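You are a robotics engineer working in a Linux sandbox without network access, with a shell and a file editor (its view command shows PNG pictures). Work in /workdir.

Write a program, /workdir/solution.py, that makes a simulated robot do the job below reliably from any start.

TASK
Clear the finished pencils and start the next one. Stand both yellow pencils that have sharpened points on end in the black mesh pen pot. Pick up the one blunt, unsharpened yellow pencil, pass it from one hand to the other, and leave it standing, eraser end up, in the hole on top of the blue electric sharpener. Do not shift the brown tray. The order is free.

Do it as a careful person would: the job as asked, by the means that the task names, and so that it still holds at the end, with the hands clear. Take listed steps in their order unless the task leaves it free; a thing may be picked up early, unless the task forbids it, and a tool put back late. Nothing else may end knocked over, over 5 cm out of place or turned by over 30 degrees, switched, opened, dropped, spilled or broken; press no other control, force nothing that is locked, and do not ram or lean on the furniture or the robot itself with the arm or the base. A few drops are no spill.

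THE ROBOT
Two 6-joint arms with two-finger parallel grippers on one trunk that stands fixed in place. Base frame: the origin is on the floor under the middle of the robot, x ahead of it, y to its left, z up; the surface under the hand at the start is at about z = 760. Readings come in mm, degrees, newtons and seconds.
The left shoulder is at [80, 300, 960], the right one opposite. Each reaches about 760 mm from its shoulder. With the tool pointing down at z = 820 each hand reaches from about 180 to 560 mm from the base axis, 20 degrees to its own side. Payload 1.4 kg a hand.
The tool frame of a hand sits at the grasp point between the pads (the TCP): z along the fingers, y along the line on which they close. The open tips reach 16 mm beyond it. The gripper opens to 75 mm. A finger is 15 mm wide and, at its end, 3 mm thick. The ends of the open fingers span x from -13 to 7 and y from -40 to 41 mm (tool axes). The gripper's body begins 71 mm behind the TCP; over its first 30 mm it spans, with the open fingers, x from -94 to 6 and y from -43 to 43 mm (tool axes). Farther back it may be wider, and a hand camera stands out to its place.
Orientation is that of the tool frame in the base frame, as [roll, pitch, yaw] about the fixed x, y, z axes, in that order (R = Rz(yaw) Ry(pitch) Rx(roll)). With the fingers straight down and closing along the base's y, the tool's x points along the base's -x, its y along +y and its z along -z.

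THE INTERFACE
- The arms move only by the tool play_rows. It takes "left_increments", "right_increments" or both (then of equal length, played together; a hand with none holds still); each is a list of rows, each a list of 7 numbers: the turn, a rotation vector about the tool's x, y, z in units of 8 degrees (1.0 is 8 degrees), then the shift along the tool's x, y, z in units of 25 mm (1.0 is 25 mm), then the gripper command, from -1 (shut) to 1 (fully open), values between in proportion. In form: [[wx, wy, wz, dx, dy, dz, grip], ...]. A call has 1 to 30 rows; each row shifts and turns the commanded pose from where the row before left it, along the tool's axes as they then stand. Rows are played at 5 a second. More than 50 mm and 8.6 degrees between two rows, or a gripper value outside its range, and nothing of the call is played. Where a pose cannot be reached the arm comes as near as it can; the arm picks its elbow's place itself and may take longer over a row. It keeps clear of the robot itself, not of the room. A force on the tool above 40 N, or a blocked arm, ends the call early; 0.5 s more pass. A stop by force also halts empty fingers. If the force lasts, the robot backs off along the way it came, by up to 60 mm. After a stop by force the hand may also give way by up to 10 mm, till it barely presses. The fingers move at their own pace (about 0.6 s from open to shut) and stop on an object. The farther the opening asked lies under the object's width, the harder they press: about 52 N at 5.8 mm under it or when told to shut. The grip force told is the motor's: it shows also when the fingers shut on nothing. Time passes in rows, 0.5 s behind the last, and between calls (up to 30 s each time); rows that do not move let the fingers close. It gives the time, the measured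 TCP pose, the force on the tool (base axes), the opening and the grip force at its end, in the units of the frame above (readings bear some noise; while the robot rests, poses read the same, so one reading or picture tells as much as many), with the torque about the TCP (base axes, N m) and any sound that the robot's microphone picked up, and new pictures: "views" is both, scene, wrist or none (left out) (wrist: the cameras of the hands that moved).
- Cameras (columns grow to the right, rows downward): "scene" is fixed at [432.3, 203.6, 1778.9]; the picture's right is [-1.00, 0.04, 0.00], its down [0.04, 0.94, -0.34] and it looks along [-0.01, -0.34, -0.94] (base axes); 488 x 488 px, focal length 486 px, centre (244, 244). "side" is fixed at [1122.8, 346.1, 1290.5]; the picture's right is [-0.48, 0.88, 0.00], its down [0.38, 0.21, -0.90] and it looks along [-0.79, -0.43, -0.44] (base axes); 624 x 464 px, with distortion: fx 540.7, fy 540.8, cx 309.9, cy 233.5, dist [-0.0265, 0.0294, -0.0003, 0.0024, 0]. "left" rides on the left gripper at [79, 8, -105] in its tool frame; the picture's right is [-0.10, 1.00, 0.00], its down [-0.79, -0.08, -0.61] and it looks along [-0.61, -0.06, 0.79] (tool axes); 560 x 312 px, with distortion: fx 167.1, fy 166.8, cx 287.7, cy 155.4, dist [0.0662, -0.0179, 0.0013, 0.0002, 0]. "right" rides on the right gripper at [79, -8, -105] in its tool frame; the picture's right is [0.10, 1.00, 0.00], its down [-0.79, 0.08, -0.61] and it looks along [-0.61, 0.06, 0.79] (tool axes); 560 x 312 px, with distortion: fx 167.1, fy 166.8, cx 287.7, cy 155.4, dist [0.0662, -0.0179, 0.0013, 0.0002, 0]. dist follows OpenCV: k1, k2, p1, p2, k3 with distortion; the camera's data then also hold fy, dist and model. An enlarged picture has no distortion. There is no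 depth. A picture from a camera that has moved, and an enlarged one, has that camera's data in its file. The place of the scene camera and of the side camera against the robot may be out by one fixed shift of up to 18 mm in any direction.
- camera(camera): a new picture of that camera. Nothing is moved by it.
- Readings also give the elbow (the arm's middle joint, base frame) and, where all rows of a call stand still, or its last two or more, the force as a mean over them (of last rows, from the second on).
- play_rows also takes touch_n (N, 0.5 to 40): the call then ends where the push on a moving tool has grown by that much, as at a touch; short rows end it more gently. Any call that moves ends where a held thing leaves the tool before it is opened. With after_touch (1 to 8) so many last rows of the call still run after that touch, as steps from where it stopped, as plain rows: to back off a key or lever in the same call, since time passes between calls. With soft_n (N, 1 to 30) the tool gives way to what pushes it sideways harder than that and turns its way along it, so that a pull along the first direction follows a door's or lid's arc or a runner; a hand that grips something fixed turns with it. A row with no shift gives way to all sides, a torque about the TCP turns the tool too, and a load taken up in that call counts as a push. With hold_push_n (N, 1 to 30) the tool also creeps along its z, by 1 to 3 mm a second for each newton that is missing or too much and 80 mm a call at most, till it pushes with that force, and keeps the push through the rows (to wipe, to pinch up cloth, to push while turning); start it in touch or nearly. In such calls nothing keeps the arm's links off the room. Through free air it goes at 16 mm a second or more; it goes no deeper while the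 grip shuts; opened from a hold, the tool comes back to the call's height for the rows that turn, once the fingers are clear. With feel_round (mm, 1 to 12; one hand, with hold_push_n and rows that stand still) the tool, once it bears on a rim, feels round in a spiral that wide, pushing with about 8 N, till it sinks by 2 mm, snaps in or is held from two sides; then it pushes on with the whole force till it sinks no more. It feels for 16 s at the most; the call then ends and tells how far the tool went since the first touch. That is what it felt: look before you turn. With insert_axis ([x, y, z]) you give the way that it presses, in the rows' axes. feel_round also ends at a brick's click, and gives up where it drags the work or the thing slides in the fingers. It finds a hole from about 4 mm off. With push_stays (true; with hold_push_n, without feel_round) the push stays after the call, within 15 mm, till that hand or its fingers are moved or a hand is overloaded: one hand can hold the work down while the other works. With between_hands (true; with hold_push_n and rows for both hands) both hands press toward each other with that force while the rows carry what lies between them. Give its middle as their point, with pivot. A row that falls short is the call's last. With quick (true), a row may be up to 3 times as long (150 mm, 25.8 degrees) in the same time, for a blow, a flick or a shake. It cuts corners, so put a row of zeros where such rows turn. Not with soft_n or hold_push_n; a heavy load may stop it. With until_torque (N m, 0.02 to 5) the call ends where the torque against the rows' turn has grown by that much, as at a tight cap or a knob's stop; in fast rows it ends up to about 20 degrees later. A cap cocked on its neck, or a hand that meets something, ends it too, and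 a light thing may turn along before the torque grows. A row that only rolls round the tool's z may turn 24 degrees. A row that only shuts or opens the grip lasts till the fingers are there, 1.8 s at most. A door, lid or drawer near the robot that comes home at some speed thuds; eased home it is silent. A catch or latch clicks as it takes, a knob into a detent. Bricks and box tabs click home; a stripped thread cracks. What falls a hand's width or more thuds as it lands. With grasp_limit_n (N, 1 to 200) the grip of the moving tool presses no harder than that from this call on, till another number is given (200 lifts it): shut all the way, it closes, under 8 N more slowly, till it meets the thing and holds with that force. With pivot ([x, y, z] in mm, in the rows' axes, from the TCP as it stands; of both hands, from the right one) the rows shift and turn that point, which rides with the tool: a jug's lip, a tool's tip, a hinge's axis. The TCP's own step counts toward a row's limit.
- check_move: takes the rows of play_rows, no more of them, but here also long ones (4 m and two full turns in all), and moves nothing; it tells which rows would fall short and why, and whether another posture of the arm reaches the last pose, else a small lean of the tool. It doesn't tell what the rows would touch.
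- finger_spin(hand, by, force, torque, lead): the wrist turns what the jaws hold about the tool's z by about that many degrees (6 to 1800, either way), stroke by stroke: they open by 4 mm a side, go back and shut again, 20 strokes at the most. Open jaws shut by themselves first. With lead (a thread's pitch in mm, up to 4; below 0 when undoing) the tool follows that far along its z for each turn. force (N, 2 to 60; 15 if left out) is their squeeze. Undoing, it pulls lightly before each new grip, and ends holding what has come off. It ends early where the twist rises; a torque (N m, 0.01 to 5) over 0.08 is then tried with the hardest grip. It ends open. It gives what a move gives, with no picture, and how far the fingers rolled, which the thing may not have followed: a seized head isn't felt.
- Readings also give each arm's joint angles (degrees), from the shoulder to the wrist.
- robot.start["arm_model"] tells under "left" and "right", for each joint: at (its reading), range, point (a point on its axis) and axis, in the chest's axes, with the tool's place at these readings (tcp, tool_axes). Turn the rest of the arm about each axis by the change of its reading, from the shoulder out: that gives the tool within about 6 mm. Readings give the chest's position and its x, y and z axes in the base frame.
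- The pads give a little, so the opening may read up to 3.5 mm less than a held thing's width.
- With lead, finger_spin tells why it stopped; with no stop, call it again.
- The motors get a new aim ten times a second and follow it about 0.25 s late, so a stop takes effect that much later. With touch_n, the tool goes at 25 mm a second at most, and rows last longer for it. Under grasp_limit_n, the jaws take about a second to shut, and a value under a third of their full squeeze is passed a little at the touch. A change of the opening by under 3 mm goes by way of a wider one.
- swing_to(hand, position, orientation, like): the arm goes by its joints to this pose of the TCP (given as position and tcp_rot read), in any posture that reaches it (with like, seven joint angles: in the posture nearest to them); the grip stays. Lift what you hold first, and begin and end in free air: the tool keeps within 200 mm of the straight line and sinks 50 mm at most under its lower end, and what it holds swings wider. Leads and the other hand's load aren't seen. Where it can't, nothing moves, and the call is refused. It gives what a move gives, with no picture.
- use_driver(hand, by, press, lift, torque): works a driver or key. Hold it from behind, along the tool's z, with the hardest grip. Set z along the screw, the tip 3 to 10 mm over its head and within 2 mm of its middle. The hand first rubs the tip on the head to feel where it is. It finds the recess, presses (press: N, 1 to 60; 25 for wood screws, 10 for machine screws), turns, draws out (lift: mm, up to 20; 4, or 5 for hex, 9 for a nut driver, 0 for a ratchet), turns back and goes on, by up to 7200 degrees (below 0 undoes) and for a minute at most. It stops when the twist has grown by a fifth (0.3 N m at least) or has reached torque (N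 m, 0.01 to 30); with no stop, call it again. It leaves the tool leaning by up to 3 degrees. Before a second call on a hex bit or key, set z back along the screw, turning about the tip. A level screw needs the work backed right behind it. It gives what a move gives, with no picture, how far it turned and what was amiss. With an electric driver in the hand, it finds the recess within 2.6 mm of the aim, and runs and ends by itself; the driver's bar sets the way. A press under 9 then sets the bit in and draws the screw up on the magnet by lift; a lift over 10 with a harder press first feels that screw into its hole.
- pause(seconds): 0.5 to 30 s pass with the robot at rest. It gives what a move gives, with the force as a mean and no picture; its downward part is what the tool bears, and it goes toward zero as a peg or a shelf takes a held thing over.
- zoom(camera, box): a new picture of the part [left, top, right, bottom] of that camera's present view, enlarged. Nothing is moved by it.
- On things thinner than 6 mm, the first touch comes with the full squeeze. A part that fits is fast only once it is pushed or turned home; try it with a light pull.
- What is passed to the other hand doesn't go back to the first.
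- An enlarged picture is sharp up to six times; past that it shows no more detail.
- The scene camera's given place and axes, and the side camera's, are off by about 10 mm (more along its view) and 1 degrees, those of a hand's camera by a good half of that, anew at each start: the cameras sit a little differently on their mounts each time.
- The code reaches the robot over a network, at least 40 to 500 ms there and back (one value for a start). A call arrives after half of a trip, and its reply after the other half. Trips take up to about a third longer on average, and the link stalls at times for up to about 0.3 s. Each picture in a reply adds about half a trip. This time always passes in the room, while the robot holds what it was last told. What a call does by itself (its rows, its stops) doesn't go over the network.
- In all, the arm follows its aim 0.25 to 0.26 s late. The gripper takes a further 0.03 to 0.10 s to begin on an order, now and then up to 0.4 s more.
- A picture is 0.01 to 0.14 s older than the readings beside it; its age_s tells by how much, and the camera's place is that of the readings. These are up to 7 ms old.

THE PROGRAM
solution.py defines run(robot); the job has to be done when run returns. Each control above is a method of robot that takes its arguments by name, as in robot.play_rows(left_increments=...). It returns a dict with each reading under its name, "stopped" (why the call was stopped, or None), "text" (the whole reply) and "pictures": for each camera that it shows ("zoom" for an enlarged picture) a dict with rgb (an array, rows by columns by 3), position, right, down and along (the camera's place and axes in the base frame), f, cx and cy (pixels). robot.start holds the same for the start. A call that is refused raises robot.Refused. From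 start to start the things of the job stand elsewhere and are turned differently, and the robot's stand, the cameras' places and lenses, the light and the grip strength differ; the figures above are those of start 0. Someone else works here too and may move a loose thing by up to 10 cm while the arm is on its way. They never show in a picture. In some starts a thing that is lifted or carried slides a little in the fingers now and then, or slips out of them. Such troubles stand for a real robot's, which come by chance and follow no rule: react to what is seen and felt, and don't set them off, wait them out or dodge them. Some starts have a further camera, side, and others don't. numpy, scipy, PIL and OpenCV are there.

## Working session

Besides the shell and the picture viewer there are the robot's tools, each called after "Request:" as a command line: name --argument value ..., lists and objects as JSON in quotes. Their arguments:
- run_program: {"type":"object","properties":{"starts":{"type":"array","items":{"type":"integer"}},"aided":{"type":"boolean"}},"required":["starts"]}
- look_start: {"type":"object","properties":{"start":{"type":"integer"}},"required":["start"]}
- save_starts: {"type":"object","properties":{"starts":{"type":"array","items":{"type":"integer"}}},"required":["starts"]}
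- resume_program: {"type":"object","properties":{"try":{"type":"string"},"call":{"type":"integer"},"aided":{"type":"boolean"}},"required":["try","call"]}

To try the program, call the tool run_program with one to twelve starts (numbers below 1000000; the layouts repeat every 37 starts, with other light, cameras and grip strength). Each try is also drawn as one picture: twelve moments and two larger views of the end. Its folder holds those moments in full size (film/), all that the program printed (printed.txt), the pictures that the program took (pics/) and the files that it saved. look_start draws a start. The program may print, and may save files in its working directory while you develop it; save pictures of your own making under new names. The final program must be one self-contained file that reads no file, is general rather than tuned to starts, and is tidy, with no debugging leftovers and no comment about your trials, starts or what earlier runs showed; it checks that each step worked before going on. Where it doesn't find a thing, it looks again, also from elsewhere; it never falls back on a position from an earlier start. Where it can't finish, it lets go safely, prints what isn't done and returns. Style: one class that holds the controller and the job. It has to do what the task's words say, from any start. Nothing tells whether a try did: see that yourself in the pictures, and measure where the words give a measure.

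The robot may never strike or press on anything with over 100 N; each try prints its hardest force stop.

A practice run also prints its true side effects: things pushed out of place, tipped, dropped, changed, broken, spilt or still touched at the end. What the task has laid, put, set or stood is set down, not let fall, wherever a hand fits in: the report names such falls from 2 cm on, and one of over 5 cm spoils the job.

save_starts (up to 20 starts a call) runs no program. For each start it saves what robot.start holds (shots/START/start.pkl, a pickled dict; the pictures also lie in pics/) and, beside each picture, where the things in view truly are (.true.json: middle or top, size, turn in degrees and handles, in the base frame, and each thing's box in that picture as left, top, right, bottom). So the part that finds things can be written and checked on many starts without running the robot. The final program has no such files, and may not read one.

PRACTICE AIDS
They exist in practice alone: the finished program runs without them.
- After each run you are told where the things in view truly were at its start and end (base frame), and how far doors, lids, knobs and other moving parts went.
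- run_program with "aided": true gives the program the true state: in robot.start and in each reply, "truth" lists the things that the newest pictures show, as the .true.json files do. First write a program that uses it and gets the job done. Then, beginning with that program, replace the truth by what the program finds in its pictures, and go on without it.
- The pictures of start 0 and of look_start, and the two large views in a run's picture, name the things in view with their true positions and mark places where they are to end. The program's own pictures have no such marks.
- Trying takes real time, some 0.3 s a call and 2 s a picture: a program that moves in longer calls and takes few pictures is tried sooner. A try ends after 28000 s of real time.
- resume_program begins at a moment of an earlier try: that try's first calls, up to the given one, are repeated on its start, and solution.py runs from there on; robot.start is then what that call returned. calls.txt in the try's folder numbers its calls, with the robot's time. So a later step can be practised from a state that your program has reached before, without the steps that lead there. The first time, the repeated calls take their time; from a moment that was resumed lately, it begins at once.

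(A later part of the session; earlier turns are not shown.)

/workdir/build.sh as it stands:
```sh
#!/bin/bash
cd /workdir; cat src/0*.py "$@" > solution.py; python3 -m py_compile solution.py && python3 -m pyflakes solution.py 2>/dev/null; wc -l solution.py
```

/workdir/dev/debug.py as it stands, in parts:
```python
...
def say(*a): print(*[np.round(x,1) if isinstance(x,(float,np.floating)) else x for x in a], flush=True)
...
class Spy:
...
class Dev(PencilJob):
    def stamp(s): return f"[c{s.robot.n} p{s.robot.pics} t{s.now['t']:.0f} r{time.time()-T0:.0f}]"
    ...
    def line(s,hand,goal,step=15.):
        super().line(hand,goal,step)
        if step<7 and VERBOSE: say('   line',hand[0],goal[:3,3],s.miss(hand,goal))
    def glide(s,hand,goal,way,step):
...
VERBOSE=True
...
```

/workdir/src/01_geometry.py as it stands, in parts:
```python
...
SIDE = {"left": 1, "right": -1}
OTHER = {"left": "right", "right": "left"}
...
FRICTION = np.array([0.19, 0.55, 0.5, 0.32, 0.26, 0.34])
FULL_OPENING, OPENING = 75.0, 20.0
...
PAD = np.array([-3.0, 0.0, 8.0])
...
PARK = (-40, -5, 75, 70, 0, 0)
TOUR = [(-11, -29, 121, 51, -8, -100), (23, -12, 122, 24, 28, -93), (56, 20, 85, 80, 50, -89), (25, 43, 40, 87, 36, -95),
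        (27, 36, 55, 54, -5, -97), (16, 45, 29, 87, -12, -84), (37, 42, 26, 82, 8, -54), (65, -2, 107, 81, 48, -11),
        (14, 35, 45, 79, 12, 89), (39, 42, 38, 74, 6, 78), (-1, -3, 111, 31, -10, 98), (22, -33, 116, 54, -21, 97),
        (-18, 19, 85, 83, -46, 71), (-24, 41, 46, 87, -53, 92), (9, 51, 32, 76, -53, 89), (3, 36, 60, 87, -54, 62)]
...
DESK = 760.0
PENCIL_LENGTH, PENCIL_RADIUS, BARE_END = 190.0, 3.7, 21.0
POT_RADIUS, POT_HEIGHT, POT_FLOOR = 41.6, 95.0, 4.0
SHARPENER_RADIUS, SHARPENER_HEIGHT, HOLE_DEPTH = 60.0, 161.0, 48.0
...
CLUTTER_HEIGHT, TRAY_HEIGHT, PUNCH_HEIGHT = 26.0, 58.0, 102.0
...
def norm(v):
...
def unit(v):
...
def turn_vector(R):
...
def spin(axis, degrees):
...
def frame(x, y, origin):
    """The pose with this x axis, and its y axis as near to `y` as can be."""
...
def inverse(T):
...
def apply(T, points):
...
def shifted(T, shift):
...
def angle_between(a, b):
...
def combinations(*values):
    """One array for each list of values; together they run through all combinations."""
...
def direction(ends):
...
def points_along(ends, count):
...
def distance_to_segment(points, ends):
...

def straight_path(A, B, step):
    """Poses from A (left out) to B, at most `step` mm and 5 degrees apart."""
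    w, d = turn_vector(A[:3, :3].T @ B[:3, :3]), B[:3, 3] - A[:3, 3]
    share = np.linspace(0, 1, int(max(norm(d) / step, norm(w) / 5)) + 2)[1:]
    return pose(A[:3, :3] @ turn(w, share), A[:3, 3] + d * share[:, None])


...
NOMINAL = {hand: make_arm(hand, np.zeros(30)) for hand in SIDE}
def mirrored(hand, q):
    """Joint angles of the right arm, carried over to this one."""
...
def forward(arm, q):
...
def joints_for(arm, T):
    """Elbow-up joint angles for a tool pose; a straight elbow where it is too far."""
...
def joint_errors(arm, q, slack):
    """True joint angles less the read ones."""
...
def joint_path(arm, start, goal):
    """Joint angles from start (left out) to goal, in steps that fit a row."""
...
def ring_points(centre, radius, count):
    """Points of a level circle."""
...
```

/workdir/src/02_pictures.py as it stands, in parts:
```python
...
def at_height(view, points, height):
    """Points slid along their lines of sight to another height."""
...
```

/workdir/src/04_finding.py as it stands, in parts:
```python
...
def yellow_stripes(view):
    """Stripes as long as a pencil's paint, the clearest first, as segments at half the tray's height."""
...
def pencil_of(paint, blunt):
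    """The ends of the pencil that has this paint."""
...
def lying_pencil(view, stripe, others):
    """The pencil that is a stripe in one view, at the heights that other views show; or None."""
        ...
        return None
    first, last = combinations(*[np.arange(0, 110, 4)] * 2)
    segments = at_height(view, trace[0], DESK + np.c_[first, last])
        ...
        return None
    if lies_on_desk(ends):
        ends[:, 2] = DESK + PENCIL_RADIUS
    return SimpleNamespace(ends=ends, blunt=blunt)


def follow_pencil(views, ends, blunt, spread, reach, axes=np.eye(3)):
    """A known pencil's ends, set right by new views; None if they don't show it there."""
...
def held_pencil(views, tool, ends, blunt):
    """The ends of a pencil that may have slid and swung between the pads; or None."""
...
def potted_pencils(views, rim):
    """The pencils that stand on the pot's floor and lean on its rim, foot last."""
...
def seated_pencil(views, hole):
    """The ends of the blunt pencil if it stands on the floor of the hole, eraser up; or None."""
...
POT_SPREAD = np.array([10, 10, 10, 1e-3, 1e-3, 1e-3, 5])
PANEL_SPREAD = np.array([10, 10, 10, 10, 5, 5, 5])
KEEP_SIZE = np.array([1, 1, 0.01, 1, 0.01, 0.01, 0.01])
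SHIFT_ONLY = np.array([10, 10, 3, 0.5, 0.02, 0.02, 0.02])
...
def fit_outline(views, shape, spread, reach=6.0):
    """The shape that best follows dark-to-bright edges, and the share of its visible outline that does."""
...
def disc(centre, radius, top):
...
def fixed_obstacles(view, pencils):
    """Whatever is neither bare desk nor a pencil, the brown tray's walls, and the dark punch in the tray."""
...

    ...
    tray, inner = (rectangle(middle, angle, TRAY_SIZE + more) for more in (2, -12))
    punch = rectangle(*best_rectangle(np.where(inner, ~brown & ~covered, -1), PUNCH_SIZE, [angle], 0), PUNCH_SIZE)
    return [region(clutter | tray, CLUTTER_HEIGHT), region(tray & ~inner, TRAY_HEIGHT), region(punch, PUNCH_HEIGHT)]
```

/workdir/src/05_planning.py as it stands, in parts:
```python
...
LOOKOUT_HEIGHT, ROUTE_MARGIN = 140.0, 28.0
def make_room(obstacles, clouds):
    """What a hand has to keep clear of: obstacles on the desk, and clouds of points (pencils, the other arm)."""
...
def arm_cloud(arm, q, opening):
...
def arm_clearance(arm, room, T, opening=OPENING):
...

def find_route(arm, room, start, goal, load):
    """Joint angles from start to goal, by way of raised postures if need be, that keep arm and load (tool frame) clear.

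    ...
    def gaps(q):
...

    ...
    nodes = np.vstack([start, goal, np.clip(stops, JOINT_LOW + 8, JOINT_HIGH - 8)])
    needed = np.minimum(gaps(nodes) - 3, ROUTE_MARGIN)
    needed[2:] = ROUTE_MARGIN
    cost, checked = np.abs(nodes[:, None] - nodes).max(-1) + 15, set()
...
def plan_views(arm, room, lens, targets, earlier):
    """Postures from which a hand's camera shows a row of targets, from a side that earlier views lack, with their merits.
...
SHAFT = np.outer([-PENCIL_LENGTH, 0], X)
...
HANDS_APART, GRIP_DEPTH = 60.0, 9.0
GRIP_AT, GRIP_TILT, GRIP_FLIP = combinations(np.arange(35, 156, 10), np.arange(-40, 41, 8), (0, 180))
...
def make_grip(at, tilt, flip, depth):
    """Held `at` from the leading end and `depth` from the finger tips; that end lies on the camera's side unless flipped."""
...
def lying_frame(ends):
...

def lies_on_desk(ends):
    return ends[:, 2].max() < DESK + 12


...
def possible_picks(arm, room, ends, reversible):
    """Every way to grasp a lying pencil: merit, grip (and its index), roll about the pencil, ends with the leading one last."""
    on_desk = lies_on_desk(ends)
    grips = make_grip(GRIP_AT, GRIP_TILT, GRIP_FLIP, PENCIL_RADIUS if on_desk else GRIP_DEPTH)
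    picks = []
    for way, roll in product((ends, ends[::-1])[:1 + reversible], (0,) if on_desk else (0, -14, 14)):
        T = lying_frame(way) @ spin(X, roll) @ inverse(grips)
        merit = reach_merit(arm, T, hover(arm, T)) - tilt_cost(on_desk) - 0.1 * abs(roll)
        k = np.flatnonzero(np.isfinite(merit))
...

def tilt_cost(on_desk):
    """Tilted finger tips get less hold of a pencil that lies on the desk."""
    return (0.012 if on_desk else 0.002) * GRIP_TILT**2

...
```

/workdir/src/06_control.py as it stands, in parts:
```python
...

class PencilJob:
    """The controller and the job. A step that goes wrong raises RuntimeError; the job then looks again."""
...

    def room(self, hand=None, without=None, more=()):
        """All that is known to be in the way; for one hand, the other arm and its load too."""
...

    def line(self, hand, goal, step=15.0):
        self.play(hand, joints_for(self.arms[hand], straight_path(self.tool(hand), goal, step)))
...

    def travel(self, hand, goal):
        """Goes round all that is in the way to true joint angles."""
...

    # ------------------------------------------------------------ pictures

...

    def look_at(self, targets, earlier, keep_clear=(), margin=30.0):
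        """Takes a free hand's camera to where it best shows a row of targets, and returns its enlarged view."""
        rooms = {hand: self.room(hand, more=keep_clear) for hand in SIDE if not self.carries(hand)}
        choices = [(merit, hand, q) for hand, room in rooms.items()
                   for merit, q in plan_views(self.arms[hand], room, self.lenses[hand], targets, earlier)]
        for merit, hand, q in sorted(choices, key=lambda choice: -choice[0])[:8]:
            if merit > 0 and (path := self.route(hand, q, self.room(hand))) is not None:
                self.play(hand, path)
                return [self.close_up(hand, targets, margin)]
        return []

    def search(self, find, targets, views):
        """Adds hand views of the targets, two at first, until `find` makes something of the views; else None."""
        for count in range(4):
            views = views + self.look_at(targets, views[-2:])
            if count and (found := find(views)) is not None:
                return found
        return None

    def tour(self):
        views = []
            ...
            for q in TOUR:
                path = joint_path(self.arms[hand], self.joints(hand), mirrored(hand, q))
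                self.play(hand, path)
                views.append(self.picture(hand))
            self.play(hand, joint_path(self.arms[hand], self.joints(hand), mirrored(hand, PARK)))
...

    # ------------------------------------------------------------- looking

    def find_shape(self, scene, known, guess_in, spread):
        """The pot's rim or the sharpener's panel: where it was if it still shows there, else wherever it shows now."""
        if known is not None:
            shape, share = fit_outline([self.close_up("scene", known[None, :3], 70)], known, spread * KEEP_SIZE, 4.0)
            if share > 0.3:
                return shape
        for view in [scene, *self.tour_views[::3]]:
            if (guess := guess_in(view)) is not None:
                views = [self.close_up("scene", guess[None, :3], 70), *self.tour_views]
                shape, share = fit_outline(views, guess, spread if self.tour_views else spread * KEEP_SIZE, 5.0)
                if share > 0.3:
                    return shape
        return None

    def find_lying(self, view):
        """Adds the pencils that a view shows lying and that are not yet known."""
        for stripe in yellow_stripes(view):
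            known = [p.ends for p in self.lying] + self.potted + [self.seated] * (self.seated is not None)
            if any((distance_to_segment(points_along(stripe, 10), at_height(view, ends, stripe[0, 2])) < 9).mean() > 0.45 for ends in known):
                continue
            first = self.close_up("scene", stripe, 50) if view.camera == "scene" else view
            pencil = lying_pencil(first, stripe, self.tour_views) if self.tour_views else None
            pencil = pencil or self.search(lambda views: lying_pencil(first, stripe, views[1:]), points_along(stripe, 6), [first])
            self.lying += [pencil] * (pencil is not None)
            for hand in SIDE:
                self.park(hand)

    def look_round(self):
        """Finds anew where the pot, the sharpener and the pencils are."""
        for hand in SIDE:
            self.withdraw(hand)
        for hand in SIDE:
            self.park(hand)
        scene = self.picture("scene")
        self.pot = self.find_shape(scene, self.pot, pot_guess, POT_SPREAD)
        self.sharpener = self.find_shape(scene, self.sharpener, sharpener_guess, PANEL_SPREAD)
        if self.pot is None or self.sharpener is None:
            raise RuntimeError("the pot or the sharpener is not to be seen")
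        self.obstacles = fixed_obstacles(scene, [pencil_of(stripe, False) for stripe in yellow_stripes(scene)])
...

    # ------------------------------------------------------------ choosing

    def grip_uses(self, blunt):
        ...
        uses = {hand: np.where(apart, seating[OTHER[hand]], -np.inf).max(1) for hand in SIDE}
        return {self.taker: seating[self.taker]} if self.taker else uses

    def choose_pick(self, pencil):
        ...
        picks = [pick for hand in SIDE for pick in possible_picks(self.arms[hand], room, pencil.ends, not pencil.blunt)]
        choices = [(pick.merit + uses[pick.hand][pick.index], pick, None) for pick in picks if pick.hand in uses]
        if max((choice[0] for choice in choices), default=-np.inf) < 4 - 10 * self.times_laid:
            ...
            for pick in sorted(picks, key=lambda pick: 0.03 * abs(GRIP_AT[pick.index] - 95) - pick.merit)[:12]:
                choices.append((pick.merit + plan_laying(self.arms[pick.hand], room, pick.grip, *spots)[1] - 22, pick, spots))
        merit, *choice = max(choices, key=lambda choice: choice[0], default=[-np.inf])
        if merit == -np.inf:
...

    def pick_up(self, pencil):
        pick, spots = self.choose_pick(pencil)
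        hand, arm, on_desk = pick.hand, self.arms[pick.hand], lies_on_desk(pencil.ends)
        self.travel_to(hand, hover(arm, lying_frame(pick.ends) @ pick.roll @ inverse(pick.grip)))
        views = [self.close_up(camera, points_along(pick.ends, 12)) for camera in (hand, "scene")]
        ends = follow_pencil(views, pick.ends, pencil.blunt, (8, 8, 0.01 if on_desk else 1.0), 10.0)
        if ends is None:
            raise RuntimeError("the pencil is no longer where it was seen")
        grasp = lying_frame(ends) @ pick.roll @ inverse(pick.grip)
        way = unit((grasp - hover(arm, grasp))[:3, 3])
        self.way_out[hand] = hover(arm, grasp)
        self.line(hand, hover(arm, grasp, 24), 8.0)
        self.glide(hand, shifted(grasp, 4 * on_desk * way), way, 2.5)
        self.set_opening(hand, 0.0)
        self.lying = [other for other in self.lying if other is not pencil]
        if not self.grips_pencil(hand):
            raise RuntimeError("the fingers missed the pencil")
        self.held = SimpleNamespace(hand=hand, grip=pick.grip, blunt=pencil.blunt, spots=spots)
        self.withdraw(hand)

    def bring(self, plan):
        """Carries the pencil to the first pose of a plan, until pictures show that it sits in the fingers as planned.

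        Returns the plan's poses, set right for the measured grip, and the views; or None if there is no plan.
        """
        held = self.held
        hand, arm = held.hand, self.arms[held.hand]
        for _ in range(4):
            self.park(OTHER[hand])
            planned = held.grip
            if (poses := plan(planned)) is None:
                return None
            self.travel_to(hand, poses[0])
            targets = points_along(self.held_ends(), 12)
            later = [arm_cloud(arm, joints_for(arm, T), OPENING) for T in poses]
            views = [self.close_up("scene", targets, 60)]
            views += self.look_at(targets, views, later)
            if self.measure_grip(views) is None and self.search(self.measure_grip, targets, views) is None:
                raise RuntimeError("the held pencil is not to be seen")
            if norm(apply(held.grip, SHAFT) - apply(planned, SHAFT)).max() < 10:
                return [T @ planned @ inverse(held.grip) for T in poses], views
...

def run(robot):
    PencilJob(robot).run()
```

```bash
cd /workdir; python3 - <<'EOF'
p='/workdir/src/04_finding.py'; s=open(p).read()
s=s.replace("np.where(inner, ~brown & ~covered, -1)","np.where(inner, ~brown & ~brown_below & ~covered, -1)")
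s=s.replace("combinations(*[np.arange(0, 110, 4)] * 2)","combinations(*[np.arange(0, 170, 4)] * 2)")
open(p,'w').write(s)

p='/workdir/src/01_geometry.py'; s=open(p).read()
s=s.replace('''def straight_path(A, B, step):
    """Poses from A (left out) to B, at most `step` mm and 5 degrees apart."""''','''def straight_path(A, B, step, angle=5.0):
    """Poses from A (left out) to B, at most `step` mm and `angle` degrees apart."""''').replace("norm(w) / 5)) + 2)","norm(w) / angle)) + 2)")
open(p,'w').write(s)

p='/workdir/src/05_planning.py'; s=open(p).read()
s=s.replace("def find_route(arm, room, start, goal, load):","def find_route(arm, room, start, goal, load, margin):")
s=s.replace("np.minimum(gaps(nodes) - 3, ROUTE_MARGIN)\n    needed[2:] = ROUTE_MARGIN","np.minimum(gaps(nodes) - 3, margin)\n    needed[2:] = margin")
s=s.replace('''    on_desk = lies_on_desk(ends)
    grips = make_grip(GRIP_AT, GRIP_TILT, GRIP_FLIP, PENCIL_RADIUS if on_desk else GRIP_DEPTH)
    picks = []
    for way, roll in product((ends, ends[::-1])[:1 + reversible], (0,) if on_desk else (0, -14, 14)):''','''    flat = lies_flat(ends)
    grips = make_grip(GRIP_AT, GRIP_TILT, GRIP_FLIP, PENCIL_RADIUS if flat else GRIP_DEPTH)
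    if flat and ends[:, 2].min() > DESK + CLUTTER_HEIGHT / 2:
        room = SimpleNamespace(**vars(room) | dict(tops=np.r_[ends[:, 2].min() - 15, room.tops[1:]]))
    picks = []
    for way, roll in product((ends, ends[::-1])[:1 + reversible], (0,) if flat else (0, -14, 14)):''')
s=s.replace("tilt_cost(on_desk) - 0.1","tilt_cost(flat) - 0.1")
s=s.replace('''def lies_on_desk(ends):
    return ends[:, 2].max() < DESK + 12
''','''def lies_flat(ends):
    """Whether a pencil lies on the desk or on a low thing, so that the fingers can't pass below it."""
    return ends[:, 2].max() < DESK + CLUTTER_HEIGHT + 12 and np.ptp(ends[:, 2]) < 12
''')
s=s.replace('''def tilt_cost(on_desk):
    """Tilted finger tips get less hold of a pencil that lies on the desk."""
    return (0.012 if on_desk else 0.002)''','''def tilt_cost(flat):
    """Tilted finger tips get less hold of a pencil, the more so if it lies flat."""
    return (0.012 if flat else 0.002)''')
open(p,'w').write(s)
p='/workdir/src/04_finding.py'; s=open(p).read()
s=s.replace("    if lies_on_desk(ends):\n","    if ends[:, 2].max() < DESK + PENCIL_RADIUS + 3:\n")
open(p,'w').write(s)

p='/workdir/src/06_control.py'; s=open(p).read()
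a=s.index("    def room(self"); b=s.index("    # ------------------------------------------------------------ pictures")
s=s[:a]+'''    def standing(self):
        return self.potted + [self.seated] * (self.seated is not None)

    def room(self, hand=None, without=None, more=()):
        """All that is known to be in the way; for one hand, the other arm and its load too."""
        obstacles = self.obstacles + [disc(shape, radius, shape[2]) for shape, radius in
                                      ((self.pot, POT_RADIUS), (self.sharpener, SHARPENER_RADIUS)) if shape is not None]
        pencils = [pencil.ends for pencil in self.lying if pencil is not without] + self.standing()
        if hand and self.carries(OTHER[hand]):
            pencils.append(self.held_ends())
        arm = [arm_cloud(*self.posture(OTHER[hand]))] if hand else []
        return make_room(obstacles, [*(points_along(ends, 25) for ends in pencils), *arm, *more])

    # -------------------------------------------------------------- motion

    def send(self, hand, aims):
        """Plays commanded poses, and checks that the arm went free and that a held pencil is still there."""
        aims = np.vstack([straight_path(A, B, 48, 8.4) for A, B in zip([self.aim[hand], *aims], aims)])
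        for first in range(0, len(aims), 30):
            poses = np.array([self.aim[hand], *aims[first:first + 30]])
            steps = inverse(poses[:-1]) @ poses[1:]
            rows = np.c_[turn_vector(steps[:, :3, :3]) / 8, steps[:, :3, 3] / 25, np.full(len(steps), 2 * self.opening[hand] / FULL_OPENING - 1)]
            self.take_readings(self.robot.play_rows(**{hand + "_increments": rows.tolist()}))
            self.aim[hand] = self.read_pose(hand) if self.now["stopped"] else poses[-1]
            if self.held is not None and not self.grips_pencil(self.held.hand):
                self.held = None
                raise RuntimeError("the pencil has slipped out of the fingers")
            if self.now["stopped"]:
                raise RuntimeError(f"the {hand} arm was stopped: {self.now['stopped']}")

    def play(self, hand, path):
        """Runs an arm along true joint angles, leading each joint by its friction."""
        before = self.read_joints(hand)
        lead = joints_for(NOMINAL[hand], self.aim[hand]) - before
        slack, last, aims = self.slack[hand], self.joints(hand)[0], []
        for true in path:
            if abs(true[0] - last) > 0.04:
                slack, last = -np.sign(true[0] - last), true[0]
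            q = true - joint_errors(self.arms[hand], true, slack)
            lead, before = np.where(np.abs(q - before) > 0.04, np.sign(q - before) * FRICTION, lead + before - q), q
            aims.append(forward(NOMINAL[hand], q + lead))
        self.send(hand, aims + aims[-1:] * 2)

    def line(self, hand, goal, step=15.0):
        self.play(hand, joints_for(self.arms[hand], straight_path(self.tool(hand), goal, step)))

    def steer(self, hand, goal, step, gain=1.0):
        """Moves the aim on by what the hand lacks of a pose nearby, so that each joint keeps the lead it has."""
        misses = joints_for(self.arms[hand], straight_path(self.tool(hand), goal, step)) - self.joints(hand)
        self.send(hand, forward(NOMINAL[hand], joints_for(NOMINAL[hand], self.aim[hand]) + gain * misses))

    def glide(self, hand, goal, way, step):
        """Steers to a pose along a direction, step by step; False if the hand gets stuck before it.

        The arm is soft, so a few steps against something press on it only lightly.
        """
        left = [(goal - self.tool(hand))[:3, 3] @ way]
        while left[-1] > 0.5:
            if (len(left) > 5 and left[-6] - left[-1] < step) or len(left) > 60:
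                return False
            self.steer(hand, shifted(goal, -max(left[-1] - step, 0) * way), 0.7 * step, 0.8)
            left.append((goal - self.tool(hand))[:3, 3] @ way)
        return True

    def try_travel(self, hand, goal):
        """Goes round all that is in the way to true joint angles; False if there is no such route."""
        load = apply(self.held.grip, points_along(SHAFT, 16)) if self.carries(hand) else np.zeros((0, 3))
        room = self.room(hand)
        for margin in (ROUTE_MARGIN, ROUTE_MARGIN / 2):
            if (path := find_route(self.arms[hand], room, self.joints(hand), goal, load, margin)) is not None:
                self.play(hand, path)
                return True
        return False

    def travel(self, hand, goal):
        if not self.try_travel(hand, joints_for(self.arms[hand], goal)):
            raise RuntimeError(f"there is no free way for the {hand} arm")

    def park(self, *hands):
        """Takes arms out of the way; one that the other blocks goes second."""
        def parked(hand):
            return np.abs(self.joints(hand) - mirrored(hand, PARK)).max() < 4

        for hand in hands * 2:
            if not parked(hand):
                self.try_travel(hand, mirrored(hand, PARK))
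        if not all(map(parked, hands)):
            raise RuntimeError("an arm has no free way back")

    def set_opening(self, hand, width):
        self.opening[hand] = width
        self.send(hand, [self.aim[hand]] * 4)

    def withdraw(self, hand):
        """Leaves a tight place by its planned way out, with the fingers open unless they carry the pencil."""
        if not self.carries(hand) and self.opening[hand] < OPENING:
            self.set_opening(hand, OPENING)
        if hand in self.way_out:
            self.line(hand, self.way_out.pop(hand), 10.0)

    def release(self, hand, way_out):
        self.held, self.way_out[hand] = None, way_out
        self.withdraw(hand)

'''+s[b:]
a=s.index("    def look_at(self"); b=s.index("    def tour(self")
s=s[:a]+'''    def look_at(self, targets, earlier, keep_clear=(), margin=30.0):
        """Takes a free hand's camera to where it best shows a row of targets; returns its enlarged view, if any, in a list."""
        choices = [(merit, hand, q) for hand in SIDE if not self.carries(hand) for merit, q in
                   plan_views(self.arms[hand], self.room(hand, more=keep_clear), self.lenses[hand], targets, earlier)]
        for merit, hand, q in sorted(choices, key=lambda choice: -choice[0])[:6]:
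            if merit > 0 and self.try_travel(hand, q):
                return [self.close_up(hand, targets, margin)]
        return []

    def search(self, find, targets, views, least=2, **options):
        """Adds hand views of the targets, at least so many and four at most, until `find` makes something of them; else None."""
        for count in range(5):
            if count:
                views = views + self.look_at(targets, views[-2:], **options)
            if count >= least and (found := find(views)) is not None:
                return found
        return None

'''+s[b:]
s=s.replace('''                path = joint_path(self.arms[hand], self.joints(hand), mirrored(hand, q))
                self.play(hand, path)
''','''                self.play(hand, joint_path(self.arms[hand], self.joints(hand), mirrored(hand, q)))
''')
a=s.index("    # ------------------------------------------------------------- looking")
s=s[:a]+'''    # ------------------------------------------------------------- looking

    def find_shape(self, scene, others, known, guess_in, spread):
        """The pot's rim or the sharpener's panel: where it was if it still shows there, else wherever it shows now."""
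        def fit(guess, views, spread):
            shape, share = fit_outline([self.close_up("scene", guess[None, :3], 70), *views], guess, spread, 5.0)
            return shape if share > 0.35 else None

        if known is not None and (shape := fit(known, [], spread * KEEP_SIZE)) is not None:
            return shape
        for view in [scene, *others[::4]]:
            guess = guess_in(view)
            for views in [others] * bool(others) + [[]] if guess is not None else []:
                if (shape := fit(guess, views, spread if views else spread * KEEP_SIZE)) is not None:
                    return shape
        return None

    def still_there(self, pencil):
        ends = follow_pencil([self.close_up("scene", pencil.ends)], pencil.ends, pencil.blunt, (8, 8, 0.1), 6.0)
        return ends is not None and norm(ends - pencil.ends).max() < 4

    def find_lying(self, view, others):
        """Adds the pencils that a view shows lying and that are not yet known."""
        stripes = yellow_stripes(view)
        close = [self.close_up("scene", stripe, 50) if view.camera == "scene" else view for stripe in stripes]
        for stripe, first in zip(stripes, close):
            known = [at_height(view, ends, stripe[0, 2]) for ends in [pencil.ends for pencil in self.lying] + self.standing()]
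            if not self.missing() or any((distance_to_segment(points_along(stripe, 10), ends) < 9).mean() > 0.45 for ends in known):
                continue
            pencil = lying_pencil(first, stripe, others) or self.search(lambda views: lying_pencil(first, stripe, views[1:]),
                                                                         points_along(stripe, 6), [first])
            if pencil and not any(norm(end[:2] - self.pot[:2]) < POT_RADIUS and end[2] < self.pot[2] - 10 for end in pencil.ends):
                self.lying.append(pencil)

    def check_pot(self):
        """Finds the pencils that stand in the pot."""
        rim = self.pot[:3]
        self.obstacles.append(disc(rim, 100, DESK + PENCIL_LENGTH))
        self.park(*SIDE)
        targets = np.vstack([rim, ring_points(rim + 50 * Z, 75, 8), rim + 80 * Z])
        views = [self.close_up("scene", targets)]
        for _ in range(2):
            views += self.look_at(targets, views)
        self.potted = potted_pencils(views, rim)
        self.obstacles.pop()

    def check_sharpener(self):
        """Finds whether the blunt pencil stands in the sharpener."""
        hole = self.sharpener[:3]
        self.obstacles.append(disc(hole, 15, hole[2] + PENCIL_LENGTH - HOLE_DEPTH))
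        self.park(*SIDE)
        self.seated = self.search(lambda views: seated_pencil(views, hole), hole + np.outer(np.linspace(10, 140, 8), Z), [])
        self.obstacles.pop()

    def missing(self):
        return len(self.lying) + len(self.standing()) + (self.held is not None) < 3

    def look_round(self):
        """Finds anew where the pot, the sharpener and the pencils are; what the scene camera misses, the hands look for."""
        for hand in SIDE:
            self.withdraw(hand)
        self.park(*SIDE)
        scene, others, self.tour_views = self.picture("scene"), self.tour_views, []
        pot = self.find_shape(scene, others, self.pot, pot_guess, POT_SPREAD)
        sharpener = self.find_shape(scene, others, self.sharpener, sharpener_guess, PANEL_SPREAD)
        if pot is None or sharpener is None:
            self.tour_views = self.look_from_above()
            raise RuntimeError("the pot or the sharpener is not to be seen")
        pot_moved = self.pot is not None and norm(pot[:3] - self.pot[:3]) > 5
        sharpener_moved = self.sharpener is not None and norm(sharpener[:3] - self.sharpener[:3]) > 5
        self.pot, self.sharpener = pot, sharpener
        self.obstacles = fixed_obstacles(scene, [pencil_of(stripe, False) for stripe in yellow_stripes(scene)])
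        self.lying = [pencil for pencil in self.lying if self.still_there(pencil)]
        if pot_moved and self.potted:
            self.check_pot()
        if sharpener_moved and self.seated is not None:
            self.check_sharpener()
        self.park(*SIDE)
        self.find_lying(scene, others)
        for look in (self.check_pot, self.check_sharpener):
            if self.missing():
                look()
        if self.missing():
            views = self.look_from_above()
            for view in views:
                if self.missing():
                    self.find_lying(view, [other for other in views if other is not view])
        self.park(*SIDE)

    def look_from_above(self):
        """Hand views of the whole desk, from those postures of the tour that can be reached."""
        views = []
        for hand in SIDE:
            self.park(*SIDE)
            for q in TOUR[1::2]:
                if arm_clearance(self.arms[hand], self.room(), forward(self.arms[hand], mirrored(hand, q))) > ROUTE_MARGIN:
                    views += [self.picture(hand)] if self.try_travel(hand, mirrored(hand, q)) else []
        return views

    def measure_grip(self, views):
        """Sets the held pencil's grip right by views of it; returns its ends, or None if they don't show it."""
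        held, tool = self.held, self.tool(self.held.hand)
        ends = held_pencil(views, tool, self.held_ends(), held.blunt)
        if ends is not None:
            held.grip = inverse(tool) @ frame(direction(ends), (tool @ held.grip)[:3, 1], ends[1])
        return ends

'''+s[s.index("    # ------------------------------------------------------------ choosing"):]
s=s.replace('''        return {self.taker: seating[self.taker]} if self.taker else uses
''','''        return {self.taker: seating[self.taker], OTHER[self.taker]: uses[OTHER[self.taker]] - 40} if self.taker else uses
''')
s=s.replace(" for pick in picks if pick.hand in uses]"," for pick in picks]")
s=s.replace('''                choices.append((pick.merit + plan_laying(self.arms[pick.hand], room, pick.grip, *spots)[1] - 22, pick, spots))
''','''                detour = 70 if pencil.blunt and self.taker == OTHER[pick.hand] else 22
                choices.append((pick.merit + plan_laying(self.arms[pick.hand], room, pick.grip, *spots)[1] - detour, pick, spots))
''')
a=s.index("    def pick_up(self")
s=s[:a]+'''    def pick_up(self, pencil):
        pick, spots = self.choose_pick(pencil)
        hand, arm, flat = pick.hand, self.arms[pick.hand], lies_flat(pencil.ends)
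        self.travel(hand, hover(arm, lying_frame(pick.ends) @ pick.roll @ inverse(pick.grip)))
        views = [self.close_up(camera, points_along(pick.ends, 12)) for camera in (hand, "scene")]
        ends = follow_pencil(views, pick.ends, pencil.blunt, (8, 8, 0.3 if flat else 1.0), 10.0)
        self.lying = [other for other in self.lying if other is not pencil]
        if ends is None or norm(ends - pick.ends).max() > 10:
            raise RuntimeError("the pencil is no longer where it was seen")
        grasp = lying_frame(ends) @ pick.roll @ inverse(pick.grip)
        way = unit((grasp - hover(arm, grasp))[:3, 3])
        self.way_out[hand] = hover(arm, grasp)
        self.line(hand, hover(arm, grasp, 24), 8.0)
        self.glide(hand, shifted(grasp, 4 * flat * way), way, 2.5)
        self.set_opening(hand, 0.0)
        if not self.grips_pencil(hand):
            raise RuntimeError("the fingers missed the pencil")
        self.held = SimpleNamespace(hand=hand, grip=pick.grip, blunt=pencil.blunt, spots=spots)
        if pencil.blunt and hand != self.taker:
            self.taker = None
        self.withdraw(hand)

    def sweep(self, poses):
        """The room that the carrying arm needs at these poses."""
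        arm = self.arms[self.held.hand]
        return [arm_cloud(arm, joints_for(arm, T), OPENING) for T in poses]

    def bring(self, plan):
        """Carries the pencil to the first pose of a plan, until pictures show that it sits in the fingers as planned.

        Returns the plan's poses, set right for the measured grip; or None if there is no plan for that grip.
        """
        held = self.held
        for _ in range(4):
            self.park(OTHER[held.hand])
            planned = held.grip
            if (poses := plan(planned)) is None:
                return None
            self.travel(held.hand, poses[0])
            targets = points_along(self.held_ends(), 12)
            if self.search(self.measure_grip, targets, [self.close_up("scene", targets, 60)], 1, keep_clear=self.sweep(poses), margin=50) is None:
                raise RuntimeError("the held pencil is not to be seen")
            if norm(apply(held.grip, SHAFT) - apply(planned, SHAFT)).max() < 8:
                return [T @ planned @ inverse(held.grip) for T in poses]
        raise RuntimeError("the pencil keeps sliding in the fingers")

    def lay_down(self):
        """Lays the held pencil on free desk, where it can be grasped in a way that serves better."""
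        held, room = self.held, self.room()
        spots = held.spots or laying_spots(self.arms, room, self.grip_uses(held.blunt), not held.blunt)
        if (poses := self.bring(lambda grip: plan_laying(self.arms[held.hand], room, grip, *spots)[0])) is None:
            raise RuntimeError("there is no place to lay the pencil")
        over, down = poses
        self.way_out[held.hand] = over
        self.line(held.hand, shifted(down, 10 * Z), 8.0)
        self.glide(held.hand, down, -Z, 2.5)
        self.lying.append(SimpleNamespace(ends=self.held_ends() * [1, 1, 0] + (DESK + PENCIL_RADIUS) * Z, blunt=held.blunt))
        self.times_laid += 1
        self.release(held.hand, over)

    def put_in_pot(self):
        hand, room, frames = self.held.hand, self.room(), pot_frames(self.pot[:3], self.potted)
        if (poses := self.bring(lambda grip: plan_potting(self.arms[hand], room, grip, *frames)[0])) is None:
            return self.lay_down()

        def find_pot(views):
            pot, share = fit_outline(views, self.pot, SHIFT_ONLY)
            return pot if share > 0.3 else None

        rim = np.vstack([self.pot[:3], ring_points(self.pot[:3], POT_RADIUS, 8), self.pot[:3] + Z])
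        pot = self.search(find_pot, rim, [self.close_up(camera, rim) for camera in ("scene", OTHER[hand])], 0, keep_clear=self.sweep(poses))
        if pot is None:
            raise RuntimeError("the pot is no longer where it was seen")
        over, down, back = shifted(np.array(poses), (pot - self.pot)[:3] * [1, 1, 0])
        self.way_out[hand] = over
        self.line(hand, over)
        self.line(hand, down, 6.0)
        self.release(hand, back)
        self.times_laid = 0
        self.check_pot()

    def hand_over(self):
        """Passes the held pencil to the other hand, in a grip that suits the sharpener."""
        held, room = self.held, self.room()
        giver, taker = held.hand, OTHER[held.hand]
        grips = make_grip(GRIP_AT, GRIP_TILT, GRIP_FLIP, GRIP_DEPTH)
        merits = np.array([plan_seating(self.arms[taker], room, grip, self.sharpener[:3])[1] for grip in grips])
        meeting = SimpleNamespace()

        def plan(grip):
            apart = np.abs(GRIP_AT - (grip[:3, 3] - PAD) @ grip[:3, 0])
            merit = np.where(apart > HANDS_APART - 15, merits + 0.2 * np.minimum(apart, HANDS_APART) - tilt_cost(False), -np.inf)
            for k in np.argsort(-merit)[:min(6, np.isfinite(merit).sum())]:
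                if found := plan_meeting(self.arms[giver], self.arms[taker], room, grip, grips[k]):
                    meeting.grip, meeting.roll = grips[k], spin(X, found[1])
                    return [found[0]]
            return None

        def take_pose(back):
            T = self.tool(giver) @ held.grip @ meeting.roll @ inverse(meeting.grip)
            return shifted(T, -back * T[:3, 2])

        if self.bring(plan) is None:
            return self.lay_down()
        self.travel(taker, take_pose(60))
        expected = self.held_ends()
        ends = self.measure_grip([self.close_up(camera, points_along(expected, 12)) for camera in ("scene", *SIDE)])
        if ends is None or norm(ends - expected).max() > 10:
            raise RuntimeError("the held pencil is no longer where it was seen")
        self.way_out[taker] = take_pose(60)
        self.line(taker, take_pose(28), 8.0)
        self.glide(taker, take_pose(0), take_pose(0)[:3, 2], 3.0)
        self.set_opening(taker, 0.0)
        if not self.grips_pencil(taker):
            raise RuntimeError("the second hand missed the pencil")
        del self.way_out[taker]
        held.hand, held.grip, self.taker = taker, meeting.grip, taker
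        self.way_out[giver] = shifted(self.tool(giver), -60 * self.tool(giver)[:3, 2])
        self.withdraw(giver)

    def put_in_sharpener(self):
        held, room, hole = self.held, self.room(), self.sharpener[:3]
        hand = held.hand
        if (poses := self.bring(lambda grip: plan_seating(self.arms[hand], room, grip, hole)[0])) is None:
            return self.lay_down()
        across, keep_clear = (poses[0] @ held.grip)[:3, 1], self.sweep(poses)

        def upright(point):
            return frame(-Z, across, point) @ inverse(held.grip)

        def find_hole(views):
            panel, share = fit_outline(views, self.sharpener, SHIFT_ONLY, 3.0)
            return panel[:3] if len(views) > 1 and share > 0.5 and self.measure_grip(views) is not None else None

        targets = np.vstack([hole, ring_points(hole, 45, 6), hole + np.outer(np.linspace(20, 90, 5), Z)])
        for attempt, miss in enumerate(HOLE_TRIALS):
            self.line(hand, upright(hole + 16 * Z), 4.0)
            if attempt % 3 == 0:
                hole = self.search(find_hole, targets, [], keep_clear=keep_clear, margin=15)
                if hole is None or angle_between(direction(self.held_ends()), -Z) > 5:
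                    raise RuntimeError("pencil and sharpener are no longer as they were seen")
            self.way_out[hand] = upright(hole + miss + 25 * Z)
            if self.glide(hand, upright(hole + miss - 11 * Z), -Z, 1.8):
                self.steer(hand, upright(self.held_ends()[1] * [1, 1, 0] + (hole[2] - HOLE_DEPTH) * Z), 2.0)
                if self.held_ends()[1, 2] < hole[2] - HOLE_DEPTH + 9:
                    self.release(hand, shifted(self.tool(hand), -55 * self.tool(hand)[:3, 2]))
                    return self.check_sharpener()
            self.line(hand, shifted(self.tool(hand), (hole[2] + 25 - self.held_ends()[1, 2]) * Z), 4.0)
        raise RuntimeError("the pencil does not go into the sharpener")

    def next_step(self):
        """Takes one pencil a stage further; the blunt one comes last, as it will stand in the way."""
        if self.held is None:
            if not self.lying:
                raise RuntimeError("a pencil is not to be seen")
            self.pick_up(min(self.lying, key=lambda pencil: (pencil.blunt, pencil.ends[:, 2].max())))
        if self.held.spots:
            self.lay_down()
        elif not self.held.blunt:
            self.put_in_pot()
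        else:
            if self.held.hand != self.taker:
                self.hand_over()
            if self.held is not None:
                self.put_in_sharpener()

    def left_to_do(self):
        return (["a sharpened pencil is not in the pot"] * (2 - len(self.potted))
                + ["the blunt pencil is not in the sharpener"] * (self.seated is None))

    def attempt(self, step):
        """Runs a step and tells whether it worked."""
        try:
            step()
        except (RuntimeError, self.robot.Refused) as trouble:
            print(f"Trouble: {trouble}.")
            return False
        return True

    def run(self):
        if any(self.attempt(self.calibrate) for _ in range(2)):
            for _ in range(ROUNDS):
                if self.attempt(self.look_round):
                    if not self.left_to_do():
                        break
                    self.attempt(self.next_step)
        for hand in SIDE:
            self.attempt(lambda: self.withdraw(hand))
        if self.held is not None:
            self.attempt(self.lay_down)
        self.attempt(lambda: self.park(*SIDE))
        print("Not done: " + "; ".join(self.left_to_do()) + "." if self.left_to_do() else "Done.")


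def run(robot):
    PencilJob(robot).run()
'''
s=s.replace('''class PencilJob:''','''ROUNDS = 14
HOLE_TRIALS = np.array([(0, 0, 0), (-1.2, 0, 0), (1.2, 0, 0), (0, 0, 0), (0, 1.6, 0), (0, -1.6, 0), (-2, 1.5, 0), (2, 0, 0), (-2, -1.5, 0)])


class PencilJob:''')
open(p,'w').write(s)
p='/workdir/dev/debug.py'; s=open(p).read()
a=s.index("    def travel("); b=s.index("    def line(")
s=s[:a]+'''    def try_travel(s,hand,goal):
        r=super().try_travel(hand,goal)
        if not r: say('   no route',hand,s.joints(hand),goal)
        elif np.abs(s.joints(hand)-goal).max()>1.6: say('   travel off',hand,s.joints(hand)-goal,goal)
        return r
    def check_pot(s):
        super().check_pot(); say('   potted',s.robot.pics,*[(e-s.pot[:3]).ravel().round().astype(int).tolist() for e in s.potted])
    def check_sharpener(s):
        super().check_sharpener(); say('   seated',s.robot.pics,s.seated is not None)
'''+s[b:]
s=s.replace("if step<7 and VERBOSE","if step==6 and VERBOSE")
s=s.replace("def run(robot):\n    job=Dev(Spy(robot)); job.run(); say(job.stamp())","""def run(robot):
    import sys
    out=sys.stdout; sys.stdout=open('log.txt','w')
    job=Dev(Spy(robot))
    try: job.run(); say(job.stamp())
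    except Exception: traceback.print_exc(file=sys.stdout); raise
    finally:
        sys.stdout.close(); sys.stdout=out
        print(*[l[:150] for l in open('log.txt') if l.startswith(('Trouble','Done','Not done'))],job.stamp(),sep='')""")
open(p,'w').write(s)
EOF
./build.sh dev/debug.py
```

```text
1798 solution.py
```

Request:
run_program --starts '[101,102,103,104]'

```text
start 101: the program ran to its end; ended at 2433 s after 865 calls; force stops 0; side effects: none; picture: runs/013_start101/film.png
truly, at the start (base frame, mm): sharpened pencil middle [510.0, -48.0, 764.0], turned 134.0 degrees; pen pot top [704.0, 9.0, 764.0], turned 98.0 degrees; sharpened pencil middle [584.0, -152.0, 820.0], turned -173.0 degrees; unsharpened pencil middle [594.0, -245.0, 821.0], turned 2.0 degrees; electric sharpener hole top [473.0, 191.0, 872.0], turned -96.0 degrees; steel ruler middle [453.0, -271.0, 780.0], turned -90.0 degrees; shavings bin middle [460.0, 203.0, 859.0], turned -96.0 degrees; sharpener rotor middle [473.0, 191.0, 874.0], turned to -0.0 degrees (shut 0.0, open 360.0); electric pencil sharpener middle [473.0, 191.0, 840.0], turned -96.0 degrees; hole punch lever middle [575.0, -338.0, 846.0], turned to -0.0 degrees (shut 0.0, open 16.0); sharpener lead middle [548.0, 272.0, 771.0]; small barrel plug middle [464.0, 137.0, 781.0], turned -6.0 degrees; pencil tray middle [585.0, -262.0, 802.0], turned -90.0 degrees; hole punch middle [585.0, -338.0, 807.0], turned -90.0 degrees; eraser middle [410.0, 490.0, 766.0], turned -65.0 degrees; extension cord middle [534.0, 181.0, 710.0]
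truly, at the end (base frame, mm): sharpened pencil middle [722.0, -1.0, 843.0], turned -24.0 degrees; pen pot top [704.0, 9.0, 764.0], turned 98.0 degrees; sharpened pencil middle [726.0, 6.0, 844.0], turned -24.0 degrees; unsharpened pencil middle [473.0, 191.0, 967.0], turned 151.0 degrees; electric sharpener hole top [473.0, 191.0, 872.0], turned -96.0 degrees; eraser middle [410.0, 490.0, 766.0], turned -65.0 degrees; thick black cable middle [434.0, -681.0, 753.0]; hole punch lever middle [575.0, -338.0, 846.0], turned to -0.0 degrees (shut 0.0, open 16.0); notepad middle [510.0, 650.0, 764.0], turned -86.0 degrees; steel ruler middle [453.0, -271.0, 780.0], turned -90.0 degrees; sharpener rotor middle [473.0, 191.0, 874.0], turned to -0.0 degrees (shut 0.0, open 360.0); hole punch middle [585.0, -338.0, 807.0], turned -90.0 degrees; shavings bin middle [460.0, 203.0, 859.0], turned -96.0 degrees; thick cable connector middle [634.0, -674.0, 788.0], turned 27.0 degrees
truly, parts that move: sharpener rotor turns from 0 (shut) to 360 (open) degrees: -0 at the start, -0 to -0 on the way, -0 at the end; hole punch lever turns from 0 (shut) to 16 (open) degrees: -0 at the start, -0 to -0 on the way, -0 at the end; clamp lever turns from -3 (shut) to 75 (open) degrees: -0.5 at the start, -0.5 to -0.5 on the way, -0.5 at the end; outlet switch turns from -9 (shut) to 9 (open) degrees: 9 at the start, 9 to 9 on the way, 9 at the end
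Trouble: a pencil is not to be seen.
Trouble: a pencil is not to be seen.
Trouble: a pencil is not to be seen.
Trouble: a pencil is not to be seen.
Trouble: a pencil is not to be seen.
Trouble: a pencil is not to be seen.
Trouble: a pencil is not to be seen.
Trouble: a pencil is not to be seen.
Trouble: a pencil is not to be seen.
Trouble: a pencil is not to be seen.
Not done: a sharpened pencil is not in the pot.
[c865 p338 t2433 r3255]

start 102: the program ran to its end; ended at 3209 s after 1115 calls; force stops 0; side effects: none; picture: runs/013_start102/film.png
truly, at the start (base frame, mm): sharpened pencil middle [496.0, -23.0, 764.0], turned 53.0 degrees; pen pot top [685.0, -26.0, 764.0], turned -165.0 degrees; sharpened pencil middle [584.0, -152.0, 820.0], turned -173.0 degrees; unsharpened pencil middle [594.0, -245.0, 821.0], turned 2.0 degrees; electric sharpener hole top [473.0, 191.0, 872.0], turned -96.0 degrees; steel ruler middle [453.0, -271.0, 780.0], turned -90.0 degrees; shavings bin middle [460.0, 203.0, 859.0], turned -96.0 degrees; electric pencil sharpener middle [473.0, 191.0, 840.0], turned -96.0 degrees; hole punch lever middle [575.0, -338.0, 846.0], turned to -0.0 degrees (shut 0.0, open 16.0); sharpener lead middle [548.0, 272.0, 771.0]; small barrel plug middle [464.0, 137.0, 781.0], turned -6.0 degrees; pencil tray middle [585.0, -262.0, 802.0], turned -90.0 degrees; hole punch middle [585.0, -338.0, 807.0], turned -90.0 degrees; eraser middle [410.0, 490.0, 766.0], turned -65.0 degrees; extension cord middle [534.0, 181.0, 710.0]; square work board middle [661.0, -301.0, 782.0], turned -89.0 degrees
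truly, at the end (base frame, mm): sharpened pencil middle [706.0, -22.0, 843.0], turned 10.0 degrees; pen pot top [685.0, -26.0, 764.0], turned -165.0 degrees; sharpened pencil middle [708.0, -33.0, 845.0], turned 12.0 degrees; unsharpened pencil middle [473.0, 191.0, 967.0], turned 150.0 degrees; electric sharpener hole top [473.0, 191.0, 872.0], turned -96.0 degrees; eraser middle [410.0, 490.0, 766.0], turned -65.0 degrees; thick black cable middle [434.0, -681.0, 753.0]; hole punch lever middle [575.0, -338.0, 846.0], turned to -0.0 degrees (shut 0.0, open 16.0); notepad middle [510.0, 650.0, 764.0], turned -86.0 degrees; steel ruler middle [453.0, -271.0, 780.0], turned -90.0 degrees; hole punch middle [585.0, -338.0, 807.0], turned -90.0 degrees; thick cable connector middle [634.0, -674.0, 788.0], turned 27.0 degrees; shavings bin middle [460.0, 203.0, 859.0], turned -96.0 degrees
truly, parts that move: hole punch lever turns from 0 (shut) to 16 (open) degrees: -0 at the start, -0 to -0 on the way, -0 at the end; sharpener rotor turns from 0 (shut) to 360 (open) degrees: -0 at the start, -0 to -0 on the way, -0 at the end; clamp lever turns from -3 (shut) to 75 (open) degrees: -0.5 at the start, -0.5 to -0.5 on the way, -0.5 at the end; outlet switch turns from -9 (shut) to 9 (open) degrees: 9 at the start, 9 to 9 on the way, 9 at the end
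Trouble: a pencil is not to be seen.
Trouble: a pencil is not to be seen.
Trouble: a pencil is not to be seen.
Trouble: a pencil is not to be seen.
Trouble: a pencil is not to be seen.
Trouble: a pencil is not to be seen.
Trouble: a pencil is not to be seen.
Trouble: a pencil is not to be seen.
Done.
[c1115 p449 t3209 r4206]

start 103: the program ran to its end; ended at 540 s after 275 calls; force stops 0; side effects: none; picture: runs/013_start103/film.png
truly, at the start (base frame, mm): sharpened pencil middle [418.0, -82.0, 764.0], turned -54.0 degrees; pen pot top [586.0, -100.0, 764.0], turned -102.0 degrees; sharpened pencil middle [584.0, -202.0, 820.0], turned -173.0 degrees; unsharpened pencil middle [594.0, -295.0, 821.0], turned 2.0 degrees; electric sharpener hole top [473.0, 141.0, 872.0], turned -96.0 degrees; steel ruler middle [453.0, -321.0, 780.0], turned -90.0 degrees; shavings bin middle [460.0, 153.0, 859.0], turned -96.0 degrees; sharpener rotor middle [473.0, 141.0, 874.0], turned to -0.0 degrees (shut 0.0, open 360.0); eraser middle [410.0, 440.0, 766.0], turned -65.0 degrees; electric pencil sharpener middle [473.0, 141.0, 840.0], turned -96.0 degrees; hole punch lever middle [575.0, -388.0, 846.0], turned to -0.0 degrees (shut 0.0, open 16.0); sharpener lead middle [548.0, 222.0, 771.0]; pencil tray middle [585.0, -312.0, 802.0], turned -90.0 degrees; hole punch middle [585.0, -388.0, 807.0], turned -90.0 degrees; small barrel plug middle [464.0, 87.0, 781.0], turned -6.0 degrees; extension cord middle [534.0, 131.0, 710.0]
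truly, at the end (base frame, mm): sharpened pencil middle [606.0, -106.0, 842.0], turned -179.0 degrees; pen pot top [586.0, -100.0, 764.0], turned -102.0 degrees; sharpened pencil middle [576.0, -118.0, 844.0], turned -109.0 degrees; unsharpened pencil middle [473.0, 141.0, 967.0], turned 159.0 degrees; electric sharpener hole top [473.0, 141.0, 872.0], turned -96.0 degrees; eraser middle [410.0, 440.0, 766.0], turned -65.0 degrees; hole punch lever middle [575.0, -388.0, 846.0], turned to -0.0 degrees (shut 0.0, open 16.0); notepad middle [510.0, 600.0, 764.0], turned -86.0 degrees; steel ruler middle [453.0, -321.0, 780.0], turned -90.0 degrees; thick black cable middle [434.0, -731.0, 753.0]; hole punch middle [585.0, -388.0, 807.0], turned -90.0 degrees
truly, parts that move: sharpener rotor turns from 0 (shut) to 360 (open) degrees: -0 at the start, -0 to -0 on the way, -0 at the end; hole punch lever turns from 0 (shut) to 16 (open) degrees: -0 at the start, -0 to -0 on the way, -0 at the end
Done.
[c275 p93 t534 r823]

start 104: the program ran to its end; ended at 506 s after 269 calls; force stops 0; side effects: none; picture: runs/013_start104/film.png
truly, at the start (base frame, mm): sharpened pencil middle [489.0, -71.0, 764.0], turned 166.0 degrees; pen pot top [653.0, -12.0, 764.0], turned -1.0 degrees; sharpened pencil middle [634.0, -202.0, 820.0], turned -173.0 degrees; unsharpened pencil middle [644.0, -295.0, 821.0], turned 2.0 degrees; electric sharpener hole top [523.0, 141.0, 872.0], turned -96.0 degrees; steel ruler middle [503.0, -321.0, 780.0], turned -90.0 degrees; shavings bin middle [510.0, 153.0, 859.0], turned -96.0 degrees; eraser middle [460.0, 440.0, 766.0], turned -65.0 degrees; sharpener rotor middle [523.0, 141.0, 874.0], turned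 to -0.0 degrees (shut 0.0, open 360.0); electric pencil sharpener middle [523.0, 141.0, 840.0], turned -96.0 degrees; sharpener lead middle [598.0, 222.0, 771.0]; hole punch lever middle [625.0, -388.0, 846.0], turned to -0.0 degrees (shut 0.0, open 16.0); pencil tray middle [635.0, -312.0, 802.0], turned -90.0 degrees; small barrel plug middle [514.0, 87.0, 781.0], turned -6.0 degrees; hole punch middle [635.0, -388.0, 807.0], turned -90.0 degrees; extension cord middle [584.0, 131.0, 710.0]
truly, at the end (base frame, mm): sharpened pencil middle [672.0, -6.0, 842.0], turned -179.0 degrees; pen pot top [653.0, -12.0, 764.0], turned -1.0 degrees; sharpened pencil middle [634.0, -23.0, 844.0], turned -157.0 degrees; unsharpened pencil middle [523.0, 141.0, 967.0], turned 130.0 degrees; electric sharpener hole top [523.0, 141.0, 872.0], turned -96.0 degrees; eraser middle [460.0, 440.0, 766.0], turned -65.0 degrees; hole punch lever middle [625.0, -387.0, 846.0], turned to -0.0 degrees (shut 0.0, open 16.0); steel ruler middle [503.0, -321.0, 780.0], turned -90.0 degrees; thick black cable middle [484.0, -731.0, 753.0]; notepad middle [560.0, 600.0, 764.0], turned -86.0 degrees; hole punch middle [635.0, -387.0, 807.0], turned -90.0 degrees
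truly, parts that move: sharpener rotor turns from 0 (shut) to 360 (open) degrees: -0 at the start, -0 to -0 on the way, -0 at the end; hole punch lever turns from 0 (shut) to 16 (open) degrees: -0 at the start, -0 to -0 on the way, -0 at the end
Done.
[c269 p93 t500 r780]
```

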